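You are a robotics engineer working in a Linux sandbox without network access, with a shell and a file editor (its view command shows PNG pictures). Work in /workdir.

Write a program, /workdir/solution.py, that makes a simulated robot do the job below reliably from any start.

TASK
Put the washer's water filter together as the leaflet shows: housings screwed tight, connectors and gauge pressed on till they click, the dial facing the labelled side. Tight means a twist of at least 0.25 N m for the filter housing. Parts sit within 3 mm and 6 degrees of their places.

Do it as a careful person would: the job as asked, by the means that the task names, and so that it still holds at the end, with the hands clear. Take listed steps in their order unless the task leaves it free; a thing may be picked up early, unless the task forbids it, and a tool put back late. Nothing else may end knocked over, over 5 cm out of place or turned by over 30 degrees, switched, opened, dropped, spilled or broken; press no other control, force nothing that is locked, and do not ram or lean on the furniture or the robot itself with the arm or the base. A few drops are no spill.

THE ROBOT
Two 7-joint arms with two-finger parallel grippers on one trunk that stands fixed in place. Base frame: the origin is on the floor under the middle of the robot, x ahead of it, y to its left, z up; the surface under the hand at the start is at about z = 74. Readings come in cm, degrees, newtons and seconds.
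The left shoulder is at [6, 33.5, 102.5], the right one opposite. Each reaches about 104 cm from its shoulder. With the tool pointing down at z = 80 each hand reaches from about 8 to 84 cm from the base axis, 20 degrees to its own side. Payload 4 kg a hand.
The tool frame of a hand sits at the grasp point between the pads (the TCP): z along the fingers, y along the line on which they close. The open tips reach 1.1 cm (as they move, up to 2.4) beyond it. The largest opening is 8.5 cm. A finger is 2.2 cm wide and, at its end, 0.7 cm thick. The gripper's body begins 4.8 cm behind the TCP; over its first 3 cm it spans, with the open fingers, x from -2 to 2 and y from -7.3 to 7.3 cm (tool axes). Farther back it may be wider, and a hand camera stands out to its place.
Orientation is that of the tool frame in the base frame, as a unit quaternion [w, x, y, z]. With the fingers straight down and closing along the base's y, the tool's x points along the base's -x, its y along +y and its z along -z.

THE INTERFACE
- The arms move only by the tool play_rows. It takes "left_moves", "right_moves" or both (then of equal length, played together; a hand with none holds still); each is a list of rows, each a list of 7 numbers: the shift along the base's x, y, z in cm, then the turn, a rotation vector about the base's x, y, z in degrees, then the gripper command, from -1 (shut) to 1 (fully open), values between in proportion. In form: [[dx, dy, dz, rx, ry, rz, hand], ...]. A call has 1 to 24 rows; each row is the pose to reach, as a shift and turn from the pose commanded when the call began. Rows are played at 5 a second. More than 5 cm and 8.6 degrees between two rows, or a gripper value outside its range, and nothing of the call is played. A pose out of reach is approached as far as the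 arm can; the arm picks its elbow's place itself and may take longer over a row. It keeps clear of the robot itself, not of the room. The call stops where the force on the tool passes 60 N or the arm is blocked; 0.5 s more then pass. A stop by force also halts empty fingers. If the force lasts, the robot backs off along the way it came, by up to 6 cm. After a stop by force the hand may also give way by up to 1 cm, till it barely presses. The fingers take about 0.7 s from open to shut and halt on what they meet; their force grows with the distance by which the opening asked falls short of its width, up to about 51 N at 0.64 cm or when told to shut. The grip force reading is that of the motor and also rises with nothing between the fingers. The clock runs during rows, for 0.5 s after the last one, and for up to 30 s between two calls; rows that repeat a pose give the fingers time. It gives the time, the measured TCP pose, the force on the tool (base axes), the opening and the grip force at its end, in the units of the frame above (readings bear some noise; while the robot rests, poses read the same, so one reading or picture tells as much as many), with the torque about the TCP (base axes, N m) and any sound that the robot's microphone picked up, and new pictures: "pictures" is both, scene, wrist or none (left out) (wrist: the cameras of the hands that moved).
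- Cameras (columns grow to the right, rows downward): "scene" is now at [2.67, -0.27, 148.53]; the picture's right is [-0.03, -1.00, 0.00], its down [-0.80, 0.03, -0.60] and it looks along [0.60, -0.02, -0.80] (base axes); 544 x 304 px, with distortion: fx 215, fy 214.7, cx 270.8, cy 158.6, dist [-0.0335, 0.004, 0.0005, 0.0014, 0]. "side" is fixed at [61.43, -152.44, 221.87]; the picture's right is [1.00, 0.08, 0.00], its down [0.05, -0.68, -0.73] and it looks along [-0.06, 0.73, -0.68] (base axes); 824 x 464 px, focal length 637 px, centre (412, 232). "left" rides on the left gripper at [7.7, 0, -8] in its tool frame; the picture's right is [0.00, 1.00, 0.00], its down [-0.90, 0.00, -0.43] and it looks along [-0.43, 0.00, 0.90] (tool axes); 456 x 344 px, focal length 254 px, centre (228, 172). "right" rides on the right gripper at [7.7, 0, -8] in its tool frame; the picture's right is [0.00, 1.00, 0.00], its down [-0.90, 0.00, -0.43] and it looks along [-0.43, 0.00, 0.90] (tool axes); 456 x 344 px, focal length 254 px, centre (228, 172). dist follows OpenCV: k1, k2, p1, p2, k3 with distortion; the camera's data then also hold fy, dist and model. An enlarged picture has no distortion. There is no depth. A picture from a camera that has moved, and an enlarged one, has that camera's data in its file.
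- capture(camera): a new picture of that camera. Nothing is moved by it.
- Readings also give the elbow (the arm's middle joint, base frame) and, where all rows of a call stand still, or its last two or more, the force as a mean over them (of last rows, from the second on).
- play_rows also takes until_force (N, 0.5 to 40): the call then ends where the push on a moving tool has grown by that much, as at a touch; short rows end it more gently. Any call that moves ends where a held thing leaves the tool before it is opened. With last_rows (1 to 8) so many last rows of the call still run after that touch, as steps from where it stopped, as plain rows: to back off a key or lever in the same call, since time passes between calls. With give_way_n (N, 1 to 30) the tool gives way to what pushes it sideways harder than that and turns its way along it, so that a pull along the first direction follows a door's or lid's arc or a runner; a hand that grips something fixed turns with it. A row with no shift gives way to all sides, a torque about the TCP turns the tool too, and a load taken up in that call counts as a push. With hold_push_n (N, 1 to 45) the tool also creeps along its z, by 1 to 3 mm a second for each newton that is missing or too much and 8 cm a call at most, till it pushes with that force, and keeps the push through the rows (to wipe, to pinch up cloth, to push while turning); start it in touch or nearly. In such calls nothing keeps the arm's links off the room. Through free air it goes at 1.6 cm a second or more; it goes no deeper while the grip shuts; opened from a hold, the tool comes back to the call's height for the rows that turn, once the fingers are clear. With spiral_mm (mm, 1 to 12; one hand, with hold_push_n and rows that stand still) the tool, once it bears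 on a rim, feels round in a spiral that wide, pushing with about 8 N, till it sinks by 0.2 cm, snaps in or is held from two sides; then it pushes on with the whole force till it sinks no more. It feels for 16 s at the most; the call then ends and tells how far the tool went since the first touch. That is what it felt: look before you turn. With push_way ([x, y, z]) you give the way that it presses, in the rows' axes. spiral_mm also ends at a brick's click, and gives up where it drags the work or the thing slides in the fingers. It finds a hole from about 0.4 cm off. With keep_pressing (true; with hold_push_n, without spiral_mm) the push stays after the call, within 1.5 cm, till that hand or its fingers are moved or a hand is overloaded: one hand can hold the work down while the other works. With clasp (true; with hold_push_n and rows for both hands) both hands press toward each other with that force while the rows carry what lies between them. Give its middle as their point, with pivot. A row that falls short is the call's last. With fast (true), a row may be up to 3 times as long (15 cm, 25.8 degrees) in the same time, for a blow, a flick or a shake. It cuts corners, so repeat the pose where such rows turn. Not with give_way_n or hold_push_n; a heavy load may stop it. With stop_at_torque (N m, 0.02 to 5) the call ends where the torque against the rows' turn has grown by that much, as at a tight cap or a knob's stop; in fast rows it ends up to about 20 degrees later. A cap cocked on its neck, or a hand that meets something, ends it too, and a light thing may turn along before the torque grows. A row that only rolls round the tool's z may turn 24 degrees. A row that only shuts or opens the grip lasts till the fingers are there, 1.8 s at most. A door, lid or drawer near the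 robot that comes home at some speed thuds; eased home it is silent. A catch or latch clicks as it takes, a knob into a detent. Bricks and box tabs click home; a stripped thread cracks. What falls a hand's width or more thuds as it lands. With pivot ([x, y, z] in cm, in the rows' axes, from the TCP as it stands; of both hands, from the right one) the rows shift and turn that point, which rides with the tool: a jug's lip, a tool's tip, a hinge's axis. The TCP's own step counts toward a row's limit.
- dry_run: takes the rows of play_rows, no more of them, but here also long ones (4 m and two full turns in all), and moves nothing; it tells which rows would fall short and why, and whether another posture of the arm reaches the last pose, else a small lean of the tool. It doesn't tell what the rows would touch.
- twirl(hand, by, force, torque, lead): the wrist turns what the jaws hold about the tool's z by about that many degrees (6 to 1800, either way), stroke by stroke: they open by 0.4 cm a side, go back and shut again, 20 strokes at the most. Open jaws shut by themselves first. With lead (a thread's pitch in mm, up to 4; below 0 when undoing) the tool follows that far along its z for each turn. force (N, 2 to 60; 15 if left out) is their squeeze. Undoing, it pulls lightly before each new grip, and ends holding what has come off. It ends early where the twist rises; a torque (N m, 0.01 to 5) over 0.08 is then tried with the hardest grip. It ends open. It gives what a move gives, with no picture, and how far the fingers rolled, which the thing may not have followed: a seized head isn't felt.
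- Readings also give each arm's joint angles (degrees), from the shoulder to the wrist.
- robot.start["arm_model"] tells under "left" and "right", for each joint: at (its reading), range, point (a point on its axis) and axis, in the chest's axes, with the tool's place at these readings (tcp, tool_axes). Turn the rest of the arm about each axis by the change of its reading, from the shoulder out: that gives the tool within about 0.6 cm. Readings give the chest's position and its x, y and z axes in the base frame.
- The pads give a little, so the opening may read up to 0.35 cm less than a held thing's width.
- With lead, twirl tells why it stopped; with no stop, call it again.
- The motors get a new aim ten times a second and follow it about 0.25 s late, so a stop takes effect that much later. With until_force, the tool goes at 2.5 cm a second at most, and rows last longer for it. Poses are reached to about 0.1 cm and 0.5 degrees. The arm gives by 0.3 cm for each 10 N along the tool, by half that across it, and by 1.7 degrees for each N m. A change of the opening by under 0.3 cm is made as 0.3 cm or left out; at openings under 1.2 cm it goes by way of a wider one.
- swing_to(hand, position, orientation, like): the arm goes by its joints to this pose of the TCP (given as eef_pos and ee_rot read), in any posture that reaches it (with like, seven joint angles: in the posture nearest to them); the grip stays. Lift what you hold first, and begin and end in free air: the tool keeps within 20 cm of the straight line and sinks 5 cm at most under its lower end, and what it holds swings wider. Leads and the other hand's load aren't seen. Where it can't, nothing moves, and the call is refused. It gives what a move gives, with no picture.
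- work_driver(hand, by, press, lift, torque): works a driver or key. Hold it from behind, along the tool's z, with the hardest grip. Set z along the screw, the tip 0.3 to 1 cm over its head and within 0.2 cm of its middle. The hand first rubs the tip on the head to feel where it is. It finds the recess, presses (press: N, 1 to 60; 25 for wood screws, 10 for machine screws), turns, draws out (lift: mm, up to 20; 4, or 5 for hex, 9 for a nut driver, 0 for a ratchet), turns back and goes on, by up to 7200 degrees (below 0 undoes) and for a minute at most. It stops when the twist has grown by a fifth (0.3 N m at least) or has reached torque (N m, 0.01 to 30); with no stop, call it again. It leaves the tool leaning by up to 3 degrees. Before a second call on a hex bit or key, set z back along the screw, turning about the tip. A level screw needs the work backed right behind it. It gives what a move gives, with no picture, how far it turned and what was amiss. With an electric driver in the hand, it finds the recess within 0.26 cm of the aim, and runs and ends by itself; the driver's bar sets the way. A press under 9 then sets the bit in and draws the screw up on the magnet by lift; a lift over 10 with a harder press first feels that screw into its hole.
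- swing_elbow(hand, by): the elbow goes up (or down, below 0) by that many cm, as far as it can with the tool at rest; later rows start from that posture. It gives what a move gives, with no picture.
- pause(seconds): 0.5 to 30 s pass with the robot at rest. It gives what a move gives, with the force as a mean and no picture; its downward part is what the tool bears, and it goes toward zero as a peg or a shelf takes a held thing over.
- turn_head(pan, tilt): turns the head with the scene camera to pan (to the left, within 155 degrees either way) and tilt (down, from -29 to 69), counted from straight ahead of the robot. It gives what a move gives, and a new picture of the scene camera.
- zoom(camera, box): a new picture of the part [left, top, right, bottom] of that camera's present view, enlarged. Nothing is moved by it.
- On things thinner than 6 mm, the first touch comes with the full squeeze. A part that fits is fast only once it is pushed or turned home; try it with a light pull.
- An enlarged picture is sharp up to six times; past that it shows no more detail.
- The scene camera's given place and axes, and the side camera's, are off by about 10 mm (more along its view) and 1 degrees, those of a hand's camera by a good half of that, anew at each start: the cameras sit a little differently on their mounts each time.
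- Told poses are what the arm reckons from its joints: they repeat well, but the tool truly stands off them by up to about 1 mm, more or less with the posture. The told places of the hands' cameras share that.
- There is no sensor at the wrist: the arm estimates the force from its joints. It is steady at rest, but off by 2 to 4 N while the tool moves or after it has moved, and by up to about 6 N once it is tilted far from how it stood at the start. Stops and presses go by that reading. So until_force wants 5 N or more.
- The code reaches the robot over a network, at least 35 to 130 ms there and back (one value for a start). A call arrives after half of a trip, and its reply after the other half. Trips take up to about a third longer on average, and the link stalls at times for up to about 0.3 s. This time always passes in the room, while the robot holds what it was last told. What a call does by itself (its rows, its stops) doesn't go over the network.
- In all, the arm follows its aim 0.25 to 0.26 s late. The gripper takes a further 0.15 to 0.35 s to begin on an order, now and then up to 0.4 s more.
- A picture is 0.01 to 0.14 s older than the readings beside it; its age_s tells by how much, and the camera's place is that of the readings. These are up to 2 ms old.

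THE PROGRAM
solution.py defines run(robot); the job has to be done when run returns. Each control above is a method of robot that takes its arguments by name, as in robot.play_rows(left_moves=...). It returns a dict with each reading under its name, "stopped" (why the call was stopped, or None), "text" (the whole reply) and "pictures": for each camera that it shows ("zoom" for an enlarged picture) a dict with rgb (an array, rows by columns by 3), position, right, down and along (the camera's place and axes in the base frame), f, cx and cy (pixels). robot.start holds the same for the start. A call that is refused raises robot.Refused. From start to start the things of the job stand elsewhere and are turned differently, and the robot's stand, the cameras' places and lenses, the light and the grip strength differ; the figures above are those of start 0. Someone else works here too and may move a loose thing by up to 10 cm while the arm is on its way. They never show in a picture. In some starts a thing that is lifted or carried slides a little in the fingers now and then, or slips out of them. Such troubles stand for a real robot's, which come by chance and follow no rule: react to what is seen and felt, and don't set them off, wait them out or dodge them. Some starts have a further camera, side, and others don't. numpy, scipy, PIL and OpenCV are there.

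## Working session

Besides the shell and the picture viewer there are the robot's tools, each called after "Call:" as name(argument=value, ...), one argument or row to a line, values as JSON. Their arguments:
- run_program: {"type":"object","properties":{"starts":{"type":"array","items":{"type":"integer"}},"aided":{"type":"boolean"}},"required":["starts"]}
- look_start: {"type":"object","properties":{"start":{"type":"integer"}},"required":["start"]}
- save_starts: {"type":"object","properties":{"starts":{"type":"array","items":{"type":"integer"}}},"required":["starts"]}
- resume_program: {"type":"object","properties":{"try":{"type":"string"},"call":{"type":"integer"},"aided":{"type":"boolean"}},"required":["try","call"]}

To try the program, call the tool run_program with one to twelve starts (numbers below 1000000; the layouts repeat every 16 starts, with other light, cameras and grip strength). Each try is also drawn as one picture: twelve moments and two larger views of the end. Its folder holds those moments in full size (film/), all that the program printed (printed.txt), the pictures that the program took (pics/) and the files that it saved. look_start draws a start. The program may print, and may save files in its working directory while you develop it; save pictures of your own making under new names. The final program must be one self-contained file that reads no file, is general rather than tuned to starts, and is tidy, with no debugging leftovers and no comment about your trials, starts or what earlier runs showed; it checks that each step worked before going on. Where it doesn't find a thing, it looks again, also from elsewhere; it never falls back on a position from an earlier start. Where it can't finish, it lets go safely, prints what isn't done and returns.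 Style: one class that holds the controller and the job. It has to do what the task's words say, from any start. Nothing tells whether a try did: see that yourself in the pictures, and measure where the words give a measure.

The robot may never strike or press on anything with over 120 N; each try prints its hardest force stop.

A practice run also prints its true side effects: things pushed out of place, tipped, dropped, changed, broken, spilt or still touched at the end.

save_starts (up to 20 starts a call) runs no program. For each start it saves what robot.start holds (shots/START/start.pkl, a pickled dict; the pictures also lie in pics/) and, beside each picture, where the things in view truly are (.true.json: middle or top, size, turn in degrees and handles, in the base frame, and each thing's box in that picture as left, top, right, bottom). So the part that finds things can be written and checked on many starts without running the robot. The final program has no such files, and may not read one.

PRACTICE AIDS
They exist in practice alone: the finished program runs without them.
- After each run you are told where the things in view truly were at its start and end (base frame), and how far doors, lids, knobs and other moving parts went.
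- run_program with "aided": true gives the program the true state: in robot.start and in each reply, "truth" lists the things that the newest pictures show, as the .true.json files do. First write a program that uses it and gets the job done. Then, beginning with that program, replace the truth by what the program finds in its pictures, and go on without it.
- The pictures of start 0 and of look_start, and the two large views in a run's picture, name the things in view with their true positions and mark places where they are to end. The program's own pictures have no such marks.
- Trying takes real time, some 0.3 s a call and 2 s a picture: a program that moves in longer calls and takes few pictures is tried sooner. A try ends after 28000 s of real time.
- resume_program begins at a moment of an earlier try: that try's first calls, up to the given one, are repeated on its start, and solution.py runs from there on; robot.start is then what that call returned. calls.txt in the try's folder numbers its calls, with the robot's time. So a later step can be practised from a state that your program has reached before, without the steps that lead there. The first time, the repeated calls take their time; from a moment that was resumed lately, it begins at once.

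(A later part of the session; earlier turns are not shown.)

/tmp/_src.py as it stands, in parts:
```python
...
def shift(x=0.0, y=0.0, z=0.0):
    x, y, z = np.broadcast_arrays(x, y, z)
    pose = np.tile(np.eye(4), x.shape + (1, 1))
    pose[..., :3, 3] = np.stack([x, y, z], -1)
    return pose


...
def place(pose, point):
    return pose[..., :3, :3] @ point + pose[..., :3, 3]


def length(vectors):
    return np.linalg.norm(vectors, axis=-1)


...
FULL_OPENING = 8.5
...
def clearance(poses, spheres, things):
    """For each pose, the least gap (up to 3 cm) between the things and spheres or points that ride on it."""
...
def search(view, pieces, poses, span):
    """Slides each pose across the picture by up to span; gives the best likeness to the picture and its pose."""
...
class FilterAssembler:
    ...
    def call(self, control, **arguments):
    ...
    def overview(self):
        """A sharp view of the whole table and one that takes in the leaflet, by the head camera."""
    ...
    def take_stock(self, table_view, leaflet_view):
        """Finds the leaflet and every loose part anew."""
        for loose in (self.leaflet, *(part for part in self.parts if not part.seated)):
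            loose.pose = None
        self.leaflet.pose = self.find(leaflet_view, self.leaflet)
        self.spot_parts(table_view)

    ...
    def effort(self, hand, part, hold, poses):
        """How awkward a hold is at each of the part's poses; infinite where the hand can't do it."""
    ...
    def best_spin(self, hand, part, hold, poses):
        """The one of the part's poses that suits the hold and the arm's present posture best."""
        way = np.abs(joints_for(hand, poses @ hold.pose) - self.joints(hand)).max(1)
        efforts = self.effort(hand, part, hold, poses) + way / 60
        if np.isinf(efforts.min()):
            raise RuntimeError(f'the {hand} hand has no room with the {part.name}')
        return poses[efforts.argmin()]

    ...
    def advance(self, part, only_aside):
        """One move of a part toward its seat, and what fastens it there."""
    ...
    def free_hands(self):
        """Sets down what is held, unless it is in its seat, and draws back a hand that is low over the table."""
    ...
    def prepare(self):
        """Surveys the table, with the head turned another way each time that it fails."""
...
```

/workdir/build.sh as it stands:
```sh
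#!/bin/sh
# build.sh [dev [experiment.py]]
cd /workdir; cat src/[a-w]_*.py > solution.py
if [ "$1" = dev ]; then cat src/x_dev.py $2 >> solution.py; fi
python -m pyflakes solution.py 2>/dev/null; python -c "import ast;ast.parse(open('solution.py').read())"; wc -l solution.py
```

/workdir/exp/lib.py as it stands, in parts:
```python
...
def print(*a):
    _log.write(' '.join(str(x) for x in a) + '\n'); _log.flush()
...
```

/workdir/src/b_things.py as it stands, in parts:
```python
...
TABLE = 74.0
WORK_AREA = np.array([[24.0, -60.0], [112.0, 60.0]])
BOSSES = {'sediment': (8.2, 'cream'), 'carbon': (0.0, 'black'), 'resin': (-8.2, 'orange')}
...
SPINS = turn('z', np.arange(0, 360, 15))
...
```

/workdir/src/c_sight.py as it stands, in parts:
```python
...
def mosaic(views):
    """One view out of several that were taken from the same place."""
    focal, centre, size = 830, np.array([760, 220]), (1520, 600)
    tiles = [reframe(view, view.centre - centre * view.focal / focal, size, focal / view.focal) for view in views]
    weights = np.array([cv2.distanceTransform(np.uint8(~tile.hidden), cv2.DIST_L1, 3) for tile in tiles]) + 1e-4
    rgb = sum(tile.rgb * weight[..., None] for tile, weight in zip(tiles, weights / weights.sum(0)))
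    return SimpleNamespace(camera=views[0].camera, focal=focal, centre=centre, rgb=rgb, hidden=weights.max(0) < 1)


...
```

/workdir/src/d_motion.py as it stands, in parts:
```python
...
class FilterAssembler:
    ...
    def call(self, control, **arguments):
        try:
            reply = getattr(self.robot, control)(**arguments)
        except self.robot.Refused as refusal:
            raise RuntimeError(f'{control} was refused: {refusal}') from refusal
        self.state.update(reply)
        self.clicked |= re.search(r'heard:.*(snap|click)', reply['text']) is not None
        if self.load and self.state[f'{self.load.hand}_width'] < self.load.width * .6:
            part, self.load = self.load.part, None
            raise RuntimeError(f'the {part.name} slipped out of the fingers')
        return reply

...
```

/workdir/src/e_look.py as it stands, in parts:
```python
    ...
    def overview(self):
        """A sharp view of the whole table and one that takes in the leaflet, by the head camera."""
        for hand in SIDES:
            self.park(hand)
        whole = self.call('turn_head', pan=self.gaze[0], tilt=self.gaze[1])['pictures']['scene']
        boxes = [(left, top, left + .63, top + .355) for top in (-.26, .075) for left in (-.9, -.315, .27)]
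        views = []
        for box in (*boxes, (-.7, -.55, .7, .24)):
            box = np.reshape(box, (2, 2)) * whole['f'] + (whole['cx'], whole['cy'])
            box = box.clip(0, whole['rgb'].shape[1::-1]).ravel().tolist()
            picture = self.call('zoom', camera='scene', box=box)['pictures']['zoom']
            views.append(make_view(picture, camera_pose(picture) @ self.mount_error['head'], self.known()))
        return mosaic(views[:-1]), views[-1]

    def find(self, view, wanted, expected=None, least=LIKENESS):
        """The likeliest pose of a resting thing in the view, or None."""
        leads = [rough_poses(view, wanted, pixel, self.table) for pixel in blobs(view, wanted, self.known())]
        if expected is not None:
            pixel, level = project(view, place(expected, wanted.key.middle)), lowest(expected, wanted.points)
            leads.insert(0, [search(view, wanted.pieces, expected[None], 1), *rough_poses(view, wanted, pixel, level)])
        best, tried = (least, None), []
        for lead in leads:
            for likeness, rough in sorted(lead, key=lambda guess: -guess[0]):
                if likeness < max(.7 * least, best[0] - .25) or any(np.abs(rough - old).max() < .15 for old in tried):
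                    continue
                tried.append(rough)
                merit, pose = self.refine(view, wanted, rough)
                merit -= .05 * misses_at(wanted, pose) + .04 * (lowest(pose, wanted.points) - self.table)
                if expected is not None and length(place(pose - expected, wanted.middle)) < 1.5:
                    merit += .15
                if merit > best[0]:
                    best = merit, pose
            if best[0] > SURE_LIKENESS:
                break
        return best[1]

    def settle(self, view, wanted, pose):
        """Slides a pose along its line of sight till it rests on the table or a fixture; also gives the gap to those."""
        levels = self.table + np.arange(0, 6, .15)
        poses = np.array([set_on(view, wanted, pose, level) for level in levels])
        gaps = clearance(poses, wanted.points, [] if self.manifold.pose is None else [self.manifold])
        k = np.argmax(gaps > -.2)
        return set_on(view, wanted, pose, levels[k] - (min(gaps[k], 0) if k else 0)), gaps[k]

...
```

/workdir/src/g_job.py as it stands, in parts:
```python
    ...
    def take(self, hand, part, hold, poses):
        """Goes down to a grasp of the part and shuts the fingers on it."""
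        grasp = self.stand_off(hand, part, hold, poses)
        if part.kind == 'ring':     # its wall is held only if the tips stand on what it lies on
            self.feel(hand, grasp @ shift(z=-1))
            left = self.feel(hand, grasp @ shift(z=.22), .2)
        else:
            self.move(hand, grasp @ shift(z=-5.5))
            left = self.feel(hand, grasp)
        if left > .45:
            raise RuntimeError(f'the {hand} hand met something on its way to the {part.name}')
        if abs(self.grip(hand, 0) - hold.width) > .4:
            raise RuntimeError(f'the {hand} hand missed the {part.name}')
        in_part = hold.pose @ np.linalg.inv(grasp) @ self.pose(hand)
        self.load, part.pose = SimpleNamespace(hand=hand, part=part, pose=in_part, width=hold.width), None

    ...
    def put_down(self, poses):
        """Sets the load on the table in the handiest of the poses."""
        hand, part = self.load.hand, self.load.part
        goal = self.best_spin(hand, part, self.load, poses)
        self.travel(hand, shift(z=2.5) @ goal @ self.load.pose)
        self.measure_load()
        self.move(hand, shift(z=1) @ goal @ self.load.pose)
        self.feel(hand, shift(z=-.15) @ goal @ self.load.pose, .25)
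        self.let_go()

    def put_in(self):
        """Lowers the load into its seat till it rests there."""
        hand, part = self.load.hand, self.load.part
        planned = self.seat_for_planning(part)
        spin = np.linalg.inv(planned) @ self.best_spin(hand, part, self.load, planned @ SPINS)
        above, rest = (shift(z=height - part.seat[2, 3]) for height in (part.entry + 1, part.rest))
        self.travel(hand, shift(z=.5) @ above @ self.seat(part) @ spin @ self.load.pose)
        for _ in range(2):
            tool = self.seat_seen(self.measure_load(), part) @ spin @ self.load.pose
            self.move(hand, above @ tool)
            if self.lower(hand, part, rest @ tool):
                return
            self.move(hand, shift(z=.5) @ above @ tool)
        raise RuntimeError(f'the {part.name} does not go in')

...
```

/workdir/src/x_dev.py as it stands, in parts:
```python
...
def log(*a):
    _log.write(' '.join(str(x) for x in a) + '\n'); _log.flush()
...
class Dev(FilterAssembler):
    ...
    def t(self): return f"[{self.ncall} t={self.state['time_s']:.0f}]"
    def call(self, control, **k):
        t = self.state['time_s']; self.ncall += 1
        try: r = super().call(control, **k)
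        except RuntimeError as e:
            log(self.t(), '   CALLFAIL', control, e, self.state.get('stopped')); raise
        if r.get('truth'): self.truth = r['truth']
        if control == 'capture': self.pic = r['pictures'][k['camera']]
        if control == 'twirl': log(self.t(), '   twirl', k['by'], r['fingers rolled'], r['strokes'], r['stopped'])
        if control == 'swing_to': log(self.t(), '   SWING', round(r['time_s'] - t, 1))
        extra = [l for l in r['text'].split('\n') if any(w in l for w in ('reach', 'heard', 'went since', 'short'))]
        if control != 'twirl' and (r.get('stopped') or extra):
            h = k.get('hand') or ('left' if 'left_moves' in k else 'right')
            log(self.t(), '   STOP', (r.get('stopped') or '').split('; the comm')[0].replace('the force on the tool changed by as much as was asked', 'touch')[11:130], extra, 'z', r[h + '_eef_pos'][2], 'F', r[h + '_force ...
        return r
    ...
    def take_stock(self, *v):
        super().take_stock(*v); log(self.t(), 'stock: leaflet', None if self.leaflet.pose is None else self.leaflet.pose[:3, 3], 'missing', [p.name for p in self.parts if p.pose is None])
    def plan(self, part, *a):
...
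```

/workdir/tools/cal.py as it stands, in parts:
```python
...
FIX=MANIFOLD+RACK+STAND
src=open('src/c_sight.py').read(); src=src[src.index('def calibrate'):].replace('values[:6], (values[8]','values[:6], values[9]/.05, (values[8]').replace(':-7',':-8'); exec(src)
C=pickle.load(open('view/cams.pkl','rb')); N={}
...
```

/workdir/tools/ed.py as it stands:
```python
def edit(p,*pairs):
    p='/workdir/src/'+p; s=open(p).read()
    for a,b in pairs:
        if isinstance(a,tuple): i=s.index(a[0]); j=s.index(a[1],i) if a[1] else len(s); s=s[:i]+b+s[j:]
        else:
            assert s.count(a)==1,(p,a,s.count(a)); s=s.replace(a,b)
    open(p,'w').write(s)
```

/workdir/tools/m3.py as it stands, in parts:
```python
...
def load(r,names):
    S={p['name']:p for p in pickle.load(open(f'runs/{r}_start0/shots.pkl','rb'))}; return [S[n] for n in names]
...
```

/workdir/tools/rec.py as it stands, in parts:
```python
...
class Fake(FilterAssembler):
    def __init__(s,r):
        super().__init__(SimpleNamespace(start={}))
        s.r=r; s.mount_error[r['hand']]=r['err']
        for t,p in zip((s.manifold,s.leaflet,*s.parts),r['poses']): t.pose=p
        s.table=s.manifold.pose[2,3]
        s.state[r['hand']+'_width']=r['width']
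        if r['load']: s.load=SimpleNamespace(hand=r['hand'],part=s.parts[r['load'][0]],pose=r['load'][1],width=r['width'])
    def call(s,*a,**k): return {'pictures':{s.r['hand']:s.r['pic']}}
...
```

View /tmp/o.png

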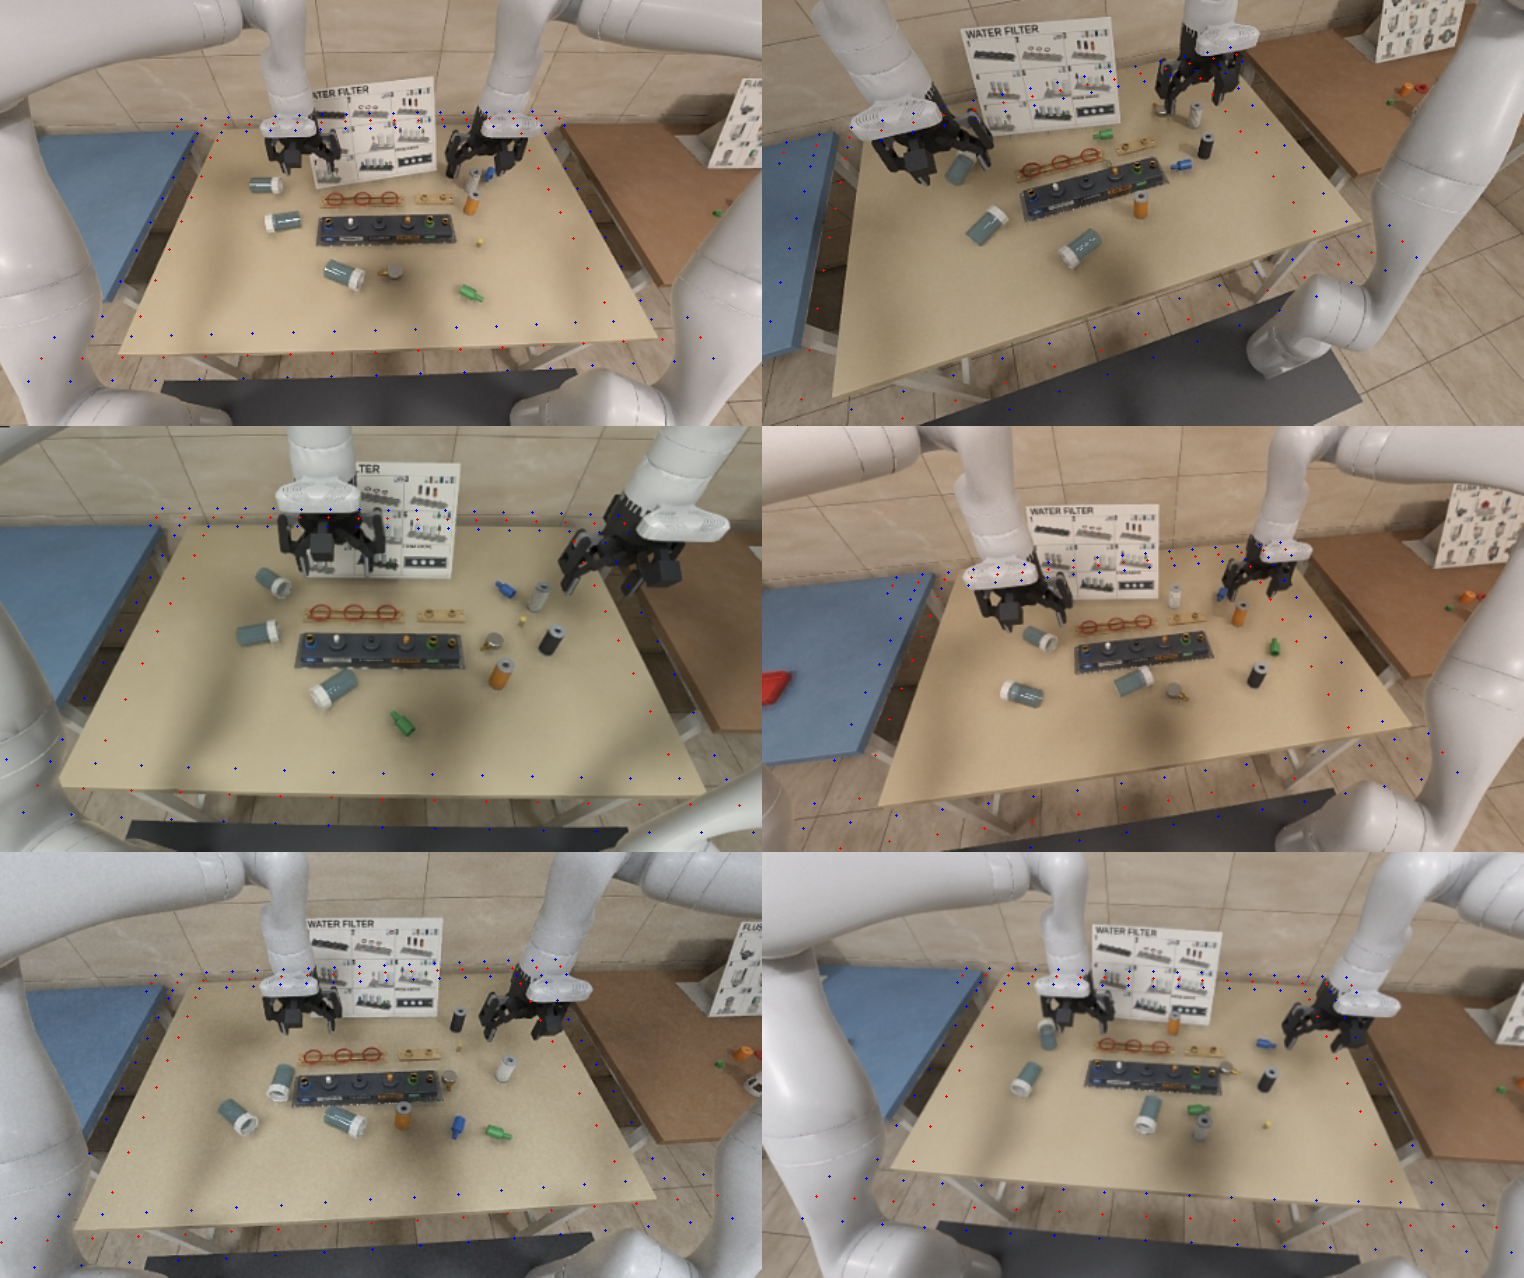

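```bash
cd /workdir && cp -r src bak/028 && cat > exp/roll.py <<'E'


import zlib
class Exp(Dev):
    armed = False
    def play(self, hand, steps, **options):
        if self.load and not options and len(steps) >= 5 and self.armed:
            self.armed = False; k = int(self.rng.integers(3, min(len(steps), 12)))
            shut, wide = -1, min(1, 2 * (self.load.width + 1.5) / FULL_OPENING - 1)
            steps = [*steps, steps[-1], steps[-1], steps[-1]]
            rows = [[*map(float, s), float(shut if i < max(k - 2, 0) else wide)] for i, s in enumerate(steps[:min(k + 2, 24)])]
            load, self.load = self.load, None
            self.call('play_rows', **{f'{hand}_moves': rows}, pictures='none'); log(self.t(), 'CHAOS', load.part.name, 'at', self.state[hand + '_eef_pos'])
            word = 'housing' if load.part.kind == 'housing' else load.part.name; last = np.array(self.state[hand + '_eef_pos']); t0 = self.state['time_s']; tr = []
            for dt in (0, .5, .5, .5, .5, 1, 1, 2, 2, 4, 6):
                if dt: self.call('pause', seconds=dt)
                r = self.call('capture', camera='scene')
                ts = [t for t in r['truth'] if word in t['name']]
                if ts: last = np.array(min(ts, key=lambda t: length(last - t['centre']))['centre']); tr.append((self.state['time_s'] - t0, *last))
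            tr = np.array(tr); log('TRACK', load.part.kind, 'z', self.state[hand + '_eef_pos'][2], tr[0, 1:3], tr[-1, 1:], 't', tr[[1, 2, 4, 6, 8, -1], 0].round(1) if len(tr) > 8 else '', 'd', length(tr[:, 1:3] - tr[0, 1:3]).round(0))
            raise RuntimeError('drop')
        return super().play(hand, steps, **options)
    def run(self):
        self.rng = np.random.default_rng(zlib.crc32(self.robot.start['pictures']['scene']['rgb'].tobytes())); self.prepare()
        for i in (6, 3, 10, 7, 9, 4, 8, 11, 6, 5, 7):
            part = self.working = self.parts[i]; self.armed = True
            try:
                if part.pose is not None: self.advance(part, False)
            except RuntimeError as e: log(e)
            self.armed = False; self.free_hands(); self.take_stock(*self.overview())
Dev = Exp
E
./build.sh dev exp/roll.py
```

```text
1749 solution.py
```

Call:
run_program(
  starts=[1,3,5],
  aided=true,
)

```text
start 1: the program ran to its end; ended at 727 s after 474 calls; force stops 0; side effects: ut filter bowl0 on the floor; ut filter carbon on the floor; ut filter bowl1 on the floor; ut filter strainer on the floor; picture: runs/029_start1/film.png
truly, at the start (base frame, cm): sealing ring middle [67.5, 20.7, 75.4], turned -90.0 degrees; sediment cartridge middle [42.6, -33.0, 78.0], turned 127.0 degrees; sealing ring middle [67.5, 12.0, 75.4], turned -90.0 degrees; carbon cartridge middle [53.5, -21.5, 78.0], turned 104.0 degrees; sealing ring middle [67.5, 3.3, 75.4], turned -90.0 degrees; resin cartridge middle [66.1, -22.1, 78.0], turned -103.0 degrees; mesh strainer middle [61.5, -38.1, 75.6], turned -144.0 degrees; filter housing middle [40.5, 23.7, 76.8], turned 35.0 degrees; filter housing middle [47.5, 40.7, 76.8], turned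 19.0 degrees; filter housing middle [69.5, 47.7, 76.8], turned -111.0 degrees; inlet connector middle [82.2, -13.3, 75.4], turned 175.0 degrees; outlet connector middle [53.2, -30.6, 75.4], turned -85.0 degrees; pressure gauge middle [35.8, -16.1, 75.0], turned -163.0 degrees
truly, at the end (base frame, cm): sealing ring middle [67.5, 20.7, 75.4], turned -90.0 degrees; sediment cartridge middle [47.7, -43.4, 75.9], turned 115.0 degrees; sealing ring middle [67.5, 12.0, 75.4], turned -90.0 degrees; carbon cartridge middle [11.0, -99.2, 1.9], turned -4.0 degrees; sealing ring middle [67.5, 3.3, 75.4], turned -90.0 degrees; resin cartridge middle [63.1, -7.8, 75.9], turned 172.0 degrees; mesh strainer middle [98.3, -36.8, 0.7], turned -41.0 degrees; filter housing middle [17.6, 55.5, 2.8], turned 120.0 degrees; filter housing middle [51.2, 47.6, 2.8], turned -122.0 degrees; filter housing middle [57.0, 31.3, 76.8], turned -160.0 degrees; inlet connector middle [79.0, -6.8, 75.4], turned 15.0 degrees; outlet connector middle [44.9, -32.1, 75.4], turned 129.0 degrees; pressure gauge middle [35.8, -16.1, 75.0], turned -163.0 degrees

start 3: the program ran to its end; ended at 641 s after 477 calls; force stops 0; side effects: ut filter bowl1 on the floor; picture: runs/029_start3/film.png
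truly, at the start (base frame, cm): sealing ring middle [67.5, 15.7, 75.4], turned -90.0 degrees; sediment cartridge middle [69.5, -37.9, 78.0], turned -32.0 degrees; sealing ring middle [67.5, 7.0, 75.4], turned -90.0 degrees; carbon cartridge middle [39.3, -21.3, 78.0], turned 112.0 degrees; sealing ring middle [67.5, -1.7, 75.4], turned -90.0 degrees; resin cartridge middle [48.3, 4.0, 78.0], turned 31.0 degrees; mesh strainer middle [42.1, -2.0, 75.6], turned -156.0 degrees; filter housing middle [70.2, 29.2, 76.8], turned -87.0 degrees; filter housing middle [46.0, 40.9, 76.8], turned -123.0 degrees; filter housing middle [40.6, 20.7, 76.8], turned 24.0 degrees; inlet connector middle [71.1, -15.8, 75.4], turned -2.0 degrees; outlet connector middle [52.7, -26.6, 75.4], turned -154.0 degrees; pressure gauge middle [75.1, 6.4, 75.0], turned 171.0 degrees
truly, at the end (base frame, cm): sealing ring middle [67.5, 15.7, 75.4], turned -90.0 degrees; sediment cartridge middle [63.7, -5.1, 75.8], turned 4.0 degrees; sealing ring middle [67.5, 7.0, 75.4], turned -90.0 degrees; carbon cartridge middle [47.2, -14.2, 76.1], turned 60.0 degrees; sealing ring middle [68.3, -1.6, 75.4], turned -94.0 degrees; resin cartridge middle [45.4, 3.5, 75.9], turned 51.0 degrees; mesh strainer middle [30.8, 23.1, 74.7], turned 106.0 degrees; filter housing middle [63.5, 33.3, 78.8], turned 76.0 degrees; filter housing middle [26.0, 33.7, 2.8], turned -122.0 degrees; filter housing middle [38.1, -11.3, 76.8], turned 81.0 degrees; inlet connector middle [18.9, -8.9, 6.0], turned -90.0 degrees; outlet connector middle [54.8, -26.9, 75.4], turned -15.0 degrees; pressure gauge middle [75.1, 6.4, 75.0], turned 171.0 degrees

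start 5: the program ran to its end; ended at 706 s after 471 calls; force stops 0; side effects: ut filter bowl1 on the floor; ut filter outlet on the floor; picture: runs/029_start5/film.png
truly, at the start (base frame, cm): sealing ring middle [67.5, 20.7, 75.4], turned -90.0 degrees; sediment cartridge middle [42.6, -11.7, 78.0], turned -28.0 degrees; sealing ring middle [67.5, 12.0, 75.4], turned -90.0 degrees; carbon cartridge middle [62.1, -29.6, 78.0], turned -25.0 degrees; sealing ring middle [67.5, 3.3, 75.4], turned -90.0 degrees; resin cartridge middle [59.3, -21.5, 78.0], turned 100.0 degrees; mesh strainer middle [47.3, -6.1, 75.6], turned -65.0 degrees; filter housing middle [39.2, 24.8, 76.8], turned -10.0 degrees; filter housing middle [57.7, 51.5, 76.8], turned 87.0 degrees; filter housing middle [61.6, 38.0, 76.8], turned 106.0 degrees; inlet connector middle [82.5, -18.3, 75.4], turned -145.0 degrees; outlet connector middle [41.7, 3.6, 75.4], turned -90.0 degrees; pressure gauge middle [77.7, -0.2, 75.0], turned -1.0 degrees
truly, at the end (base frame, cm): sealing ring middle [67.5, 20.7, 75.4], turned -90.0 degrees; sediment cartridge middle [48.0, 5.7, 76.0], turned -87.0 degrees; sealing ring middle [67.5, 12.0, 75.4], turned -90.0 degrees; carbon cartridge middle [73.4, -29.9, 75.9], turned -96.0 degrees; sealing ring middle [67.5, 3.3, 75.4], turned -90.0 degrees; resin cartridge middle [66.1, -2.9, 75.9], turned -90.0 degrees; mesh strainer middle [44.2, 24.8, 74.7], turned 116.0 degrees; filter housing middle [39.8, 14.7, 76.8], turned 65.0 degrees; filter housing middle [70.0, 51.7, 2.8], turned -53.0 degrees; filter housing middle [56.4, 32.3, 76.8], turned -33.0 degrees; inlet connector middle [80.3, -3.1, 76.2], turned 27.0 degrees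; outlet connector middle [19.0, -24.6, 1.4], turned -80.0 degrees; pressure gauge middle [77.5, -0.1, 75.0], turned -2.0 degrees
```

```bash
cd /workdir && grep -h "TRACK\|Error" runs/029_start*/log.txt | sed 's/ t \[.*\] d/ d/' | sort | cut -c1-170; grep -h -m1 TRACK runs/029_start*/log.txt
```

```text
TRACK cartridge z 85.88 [ 47.3 -14.5] [ 47.2 -14.2  76.1] d [0. 0. 0. 0. 0. 0. 0. 0. 0. 0. 0.]
TRACK cartridge z 87.51 [62.9 -5.2] [63.7 -5.1 75.8] d [0. 1. 0. 0. 1. 1. 1. 1. 1. 1. 1.]
TRACK cartridge z 91.58 [ 43.4 -20.3] [ 11.  -99.2   1.9] d [ 0. 17. 28. 51. 85. 85. 85. 85. 85. 85. 85.]
TRACK cartridge z 91.63 [47.9  8.6] [47.9  8.5 76.1] d [0. 0. 0. 0. 0. 0. 0. 0. 0. 0. 0.]
TRACK cartridge z 91.68 [63.2 -7.8] [63.1 -7.8 75.9] d [0. 0. 0. 0. 0. 0. 0. 0. 0. 0. 0.]
TRACK cartridge z 91.68 [66.1 -2.5] [66.1 -2.9 75.9] d [0. 0. 0. 0. 0. 0. 0. 0. 0. 0. 0.]
TRACK cartridge z 91.8 [45.4  3.5] [45.4  3.5 75.9] d [0. 0. 0. 0. 0. 0. 0. 0. 0. 0. 0.]
TRACK cartridge z 93.69 [ 73.4 -29.9] [ 73.4 -29.9  75.9] d [0. 0. 0. 0. 0. 0. 0. 0. 0. 0. 0.]
TRACK cartridge z 93.81 [ 41.5 -29.8] [ 41.5 -29.8  75.9] d [0. 0. 0. 0. 0. 0. 0. 0. 0. 0. 0.]
TRACK connector z 80.11 [ 54.8 -26.9] [ 54.8 -26.9  75.4] d [0. 0. 0. 0. 0. 0. 0. 0. 0. 0. 0.]
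TRACK connector z 81.36 [ 22.2 -26.5] [ 19.  -24.6   1.4] d [0. 3. 4. 4. 4. 4. 4. 4. 4. 4. 4.]
TRACK connector z 83.74 [80.3 -3.1] [80.3 -3.1 76.2] d [0. 0. 0. 0. 0. 0. 0. 0. 0. 0. 0.]
TRACK connector z 85.4 [ 45. -32.] [ 44.9 -32.1  75.4] d [0. 0. 0. 0. 0. 0. 0. 0. 0. 0. 0.]
TRACK connector z 88.75 [43.  -4.5] [42.6 -4.  75.4] d [0. 1. 1. 1. 1. 1. 1. 1. 1. 1. 1.]
TRACK housing z 82.68 [ 38.2 -22.2] [ 38.1 -11.3  76.8] d [ 0.  8. 11. 11. 11. 11. 11. 11. 11. 11. 11.]
TRACK housing z 83.18 [39.8 14.7] [39.8 14.7 76.8] d [0. 0. 0. 0. 0. 0. 0. 0. 0. 0. 0.]
TRACK housing z 83.63 [63.5 33.3] [63.5 33.3 78.8] d [0. 0. 0. 0. 0. 0. 0. 0. 0. 0. 0.]
TRACK housing z 84.16 [22.8 33. ] [63.5 33.3 78.8] d [ 0. 41. 41. 41. 41. 41. 41. 41. 41. 41. 41.]
TRACK housing z 84.56 [56.2 30.2] [56.2 30.2 76.7] d [0. 0. 0. 0. 0. 0. 0. 0. 0. 0. 0.]
TRACK housing z 85.18 [66. 36.] [56.4 32.3 76.8] d [ 0.  7. 10. 10. 10. 10. 10. 10. 10. 10. 10.]
TRACK housing z 85.4 [42.  11.5] [41.7 10.9 76.7] d [0. 1. 1. 1. 1. 1. 1. 1. 1. 1. 1.]
TRACK housing z 86.28 [47.6 29.2] [47.5 26.8 76.8] d [0. 2. 2. 2. 2. 2. 2. 2. 2. 2. 2.]
TRACK housing z 87.42 [47.5 26.8] [47.5 26.8 76.8] d [0. 0. 0. 0. 0. 0. 0. 0. 0. 0. 0.]
TRACK housing z 87.63 [42.1 35.1] [39.2 24.8 76.8] d [ 0. 11. 11. 11. 11. 11. 11. 11. 11. 11. 11.]
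TRACK housing z 88.74 [55.7 40.3] [55.7 40.3 76.8] d [0. 0. 0. 0. 0. 0. 0. 0. 0. 0. 0.]
TRACK housing z 88.97 [ 35.7 -11.3] [ 31.7 -35.8  76.8] d [ 0. 12. 21. 25. 25. 25. 25. 25. 25. 25. 25.]
TRACK housing z 90.02 [54.8 30.5] [57.  31.3 76.8] d [0. 2. 2. 2. 2. 2. 2. 2. 2. 2. 2.]
TRACK strainer z 88.15 [48.3 16.4] [44.2 24.8 74.7] d [0. 8. 9. 9. 9. 9. 9. 9. 9. 9. 9.]
TRACK strainer z 89.24 [ 76.4 -18.2] [ 98.3 -36.8   0.7] d [ 0. 19. 30. 33. 29. 29. 29. 29. 29. 29. 29.]
TRACK strainer z 90.29 [37.3 -5.1] [37.3 -5.1 74.7] d [0. 0. 0. 0. 0. 0. 0. 0. 0. 0. 0.]
TRACK housing z 88.74 [55.7 40.3] [55.7 40.3 76.8] t [ 1.1  2.3  4.6  7.9 13.2 24.5] d [0. 0. 0. 0. 0. 0. 0. 0. 0. 0. 0.]
TRACK cartridge z 87.51 [62.9 -5.2] [63.7 -5.1 75.8] t [ 1.1  2.2  4.4  7.6 12.9 24.1] d [0. 1. 0. 0. 1. 1. 1. 1. 1. 1. 1.]
TRACK housing z 87.63 [42.1 35.1] [39.2 24.8 76.8] t [ 1.1  2.2  4.4  7.6 12.8 24. ] d [ 0. 11. 11. 11. 11. 11. 11. 11. 11. 11. 11.]
```

```bash
cd /workdir && cat > /tmp/a.py <<'E'
import re,glob,sys,numpy as np
for f in sorted(glob.glob('/workdir/runs/'+sys.argv[1]+'/log.txt')):
    L=open(f).read().split('\n'); out=[]
    for l in L:
        k=re.search(r'PLAN (.*) at \[([^\]]*)\] tilt (\d+).* (left|right) hold (\d+) w \S+ (.*) \S+$',l)
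        if k: plan=f'{k[1][:16]:16} from {np.array(k[2].split(),float)[:2].round()} t{k[3]} h{k[5]} to {k[6][:24]}'
        m=re.search(r'CHAOS (.*) at \[(.*)\]',l)
        if m: p=np.array(eval(m[2]))
        m=re.search(r'TRACK \w+ z \S+ \[([^\]]*)\] \[([^\]]*)\]',l)
        if m: q=np.array(m[2].split(),float); print(f[-10:-8],plan,'drop',p.round(),'end',q.round(),end=' ')
        if 'stock' in l: print(len(eval(l.split('missing ')[1])))
E
python /tmp/a.py '029_*'
```

```text
0
0
t1 housing of the s from [69. 48.] t90 h5 to [65. 35. 74.] tilt 0 drop [58. 39. 89.] end [56. 40. 77.] 0
t1 sediment cartrid from [ 42. -33.] t0 h1 to seat drop [ 55. -20.  94.] end [ 42. -30.  76.] 0
0
t1 housing of the c from [46. 45.] t90 h15 to [65. 35. 74.] tilt 0 drop [50. 37. 86.] end [48. 27. 77.] 0
t1 strainer         from [ 61. -38.] t0 h1 to seat drop [ 67. -16.  89.] end [ 98. -37.   1.] 1
t1 carbon cartridge from [ 53. -22.] t0 h0 to seat drop [ 57. -11.  92.] end [ 11. -99.   2.] 2
t1 housing of the r from [46. 16.] t90 h9 to [60. 35. 74.] tilt 0 drop [51. 20. 87.] end [48. 27. 77.] 3
t1 outlet connector from [ 53. -31.] t90 h5 to [ 55. -28.  74.] tilt 0 drop [ 49. -32.  85.] end [ 45. -32.  75.] 3
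t1 housing of the s from [73. 45.] t90 h15 to [65. 35. 74.] tilt 0 drop [60. 34. 85.] end [56. 30. 77.] 3
t1 resin cartridge  from [ 66. -22.] t0 h0 to seat drop [56. -1. 92.] end [63. -8. 76.] 3
t1 housing of the c from [47. 27.] t90 h15 to [65. 42. 74.] tilt 0 drop [56. 30. 90.] end [57. 31. 77.] 4
0
0
0
t3 sediment cartrid from [ 70. -38.] t0 h0 to seat drop [66. -7. 87.] end [64. -5. 76.] 0
t3 inlet connector  from [ 71. -16.] t90 h16 to [38.5   4.4  75.37] tilt drop [51.  3. 89.] end [43. -4. 75.] 0
t3 housing of the c from [70. 29.] t90 h15 to [65.   35.   73.99] tilt drop [64. 34. 84.] end [64. 33. 79.] 0
t3 strainer         from [42. -2.] t0 h0 to seat drop [49.  5. 90.] end [37. -5. 75.] 0
t3 carbon cartridge from [ 39. -21.] t0 h2 to seat drop [ 44. -15.  86.] end [ 47. -14.  76.] 0
t3 housing of the r from [41. 21.] t90 h15 to [ 60.   -35.    73.99] t drop [50. -5. 89.] end [ 32. -36.  77.] 1
t3 outlet connector from [ 53. -27.] t90 h17 to [ 55.   -25.    75.37] t drop [ 55. -27.  80.] end [ 55. -27.  75.] 1
t3 housing of the s from [40. 37.] t90 h15 to [55.   42.   73.99] tilt drop [37. 34. 84.] end [64. 33. 79.] 2
t3 resin cartridge  from [48.  4.] t0 h1 to seat drop [56. -7. 92.] end [45.  4. 76.] 2
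t3 housing of the c from [ 32. -36.] t90 h15 to [ 65.   -35.    73.99] t drop [ 44. -32.  83.] end [ 38. -11.  77.] 2
0
0
t5 housing of the s from [58. 52.] t90 h9 to [50. 35. 74.] tilt 0 drop [55. 42. 88.] end [39. 25. 77.] 1
t5 sediment cartrid from [ 42. -12.] t0 h0 to seat drop [56. 13. 92.] end [48.  8. 76.] 1
t5 inlet connector  from [ 83. -18.] t90 h34 to [55.   32.   75.38] tilt drop [80.  4. 84.] end [80. -3. 76.] 1
t5 housing of the c from [39. 25.] t90 h15 to [65. 35. 74.] tilt 0 drop [50. 24. 85.] end [42. 11. 77.] 1
t5 strainer         from [48. -6.] t34 h0 to seat drop [55. 14. 88.] end [44. 25. 75.] 1
t5 carbon cartridge from [ 62. -30.] t0 h0 to seat drop [ 63. -22.  94.] end [ 73. -30.  76.] 1
1
t5 outlet connector from [31. -7.] t90 h5 to [ 50. -28.  74.] tilt 0 drop [ 31. -25.  81.] end [ 19. -25.   1.] 2
t5 housing of the s from [83. 48.] t90 h4 to [65. 35. 74.] tilt 0 drop [70. 38. 85.] end [56. 32. 77.] 2
t5 resin cartridge  from [ 59. -22.] t0 h0 to seat drop [56. -1. 92.] end [66. -3. 76.] 2
t5 housing of the c from [42. 11.] t90 h15 to [65. 42. 74.] tilt 0 drop [46. 15. 83.] end [40. 15. 77.] 2
```

```bash
cd /workdir && python - <<'E'
exec(open('tools/ed.py').read())
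edit('g_job.py',
("SimpleNamespace(hand=hand, part=part, pose=in_part, width=hold.width)","SimpleNamespace(hand=hand, part=part, hold=hold, pose=in_part)"),
('''        hand, part = self.load.hand, self.load.part
        goal = self.best_spin(hand, part, self.load, poses)
''','''        hand, part, hold = self.load.hand, self.load.part, self.load.hold
        for _ in range(6):
            if np.isinf(self.effort(hand, part, hold, poses).min()):    # the fingers stand out below the part
                poses = shift(z=.5) @ poses
        goal = self.best_spin(hand, part, hold, poses)
'''),
("self.best_spin(hand, part, self.load, planned @ SPINS)","self.best_spin(hand, part, self.load.hold, planned @ SPINS)"))
edit('d_motion.py',("self.load.width * .6","self.load.hold.width * .6"))
edit('b_things.py',("[[24.0, -60.0], [112.0, 60.0]]","[[20.0, -66.0], [112.0, 66.0]]"))
edit('c_sight.py',("focal, centre, size = 830, np.array([760, 220]), (1520, 600)","focal, centre, size = 830, np.array([760, 220]), (1520, 700)"))
edit('e_look.py',("for top in (-.26, .075)","for top in (-.26, 0, .23)"),
('''                if expected is not None and length(''','''                merit -= self.clashes(wanted, pose)
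                if expected is not None and length('''),
('''    def settle(self''','''    def clashes(self, wanted, pose):
        """Tells whether a pose would take up the room of a part that is already fitted."""
        return clearance(pose, np.r_[wanted.middle, 0][None], [part for part in self.parts if part.seated]) < -.3

    def settle(self'''))
E
sed -i 's/self.load.width/self.load.hold.width/' exp/chaos.py exp/roll.py; sed -i "s/pose=r\['load'\]\[1\],width=r\['width'\]/pose=r['load'][1],hold=SimpleNamespace(width=r['width'])/" tools/rec.py
python - <<'E'
exec(open('/workdir/tools/ed.py').read())
edit('x_dev.py',("log(self.t(), '   CALLFAIL', control, e, self.state.get('stopped')); raise","log(self.t(), '   CALLFAIL', control, e, (self.state.get('stopped') or '')[:40], 'at', self.state['left_eef_pos' if 'left_moves' in k or k.get('hand') == 'left' else 'right_eef_pos']); raise"),
("'missing', [p.name for p in self.parts if p.pose is None])","'missing', [p.name for p in self.parts if p.pose is None], 'at', ' '.join('%s(%.0f,%.0f)' % (p.kind[:3], *place(p.pose, p.middle)[:2]) for p in self.parts if p.pose is not None and not p.seated))"))
E
./build.sh dev
```

```text
1726 solution.py
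```

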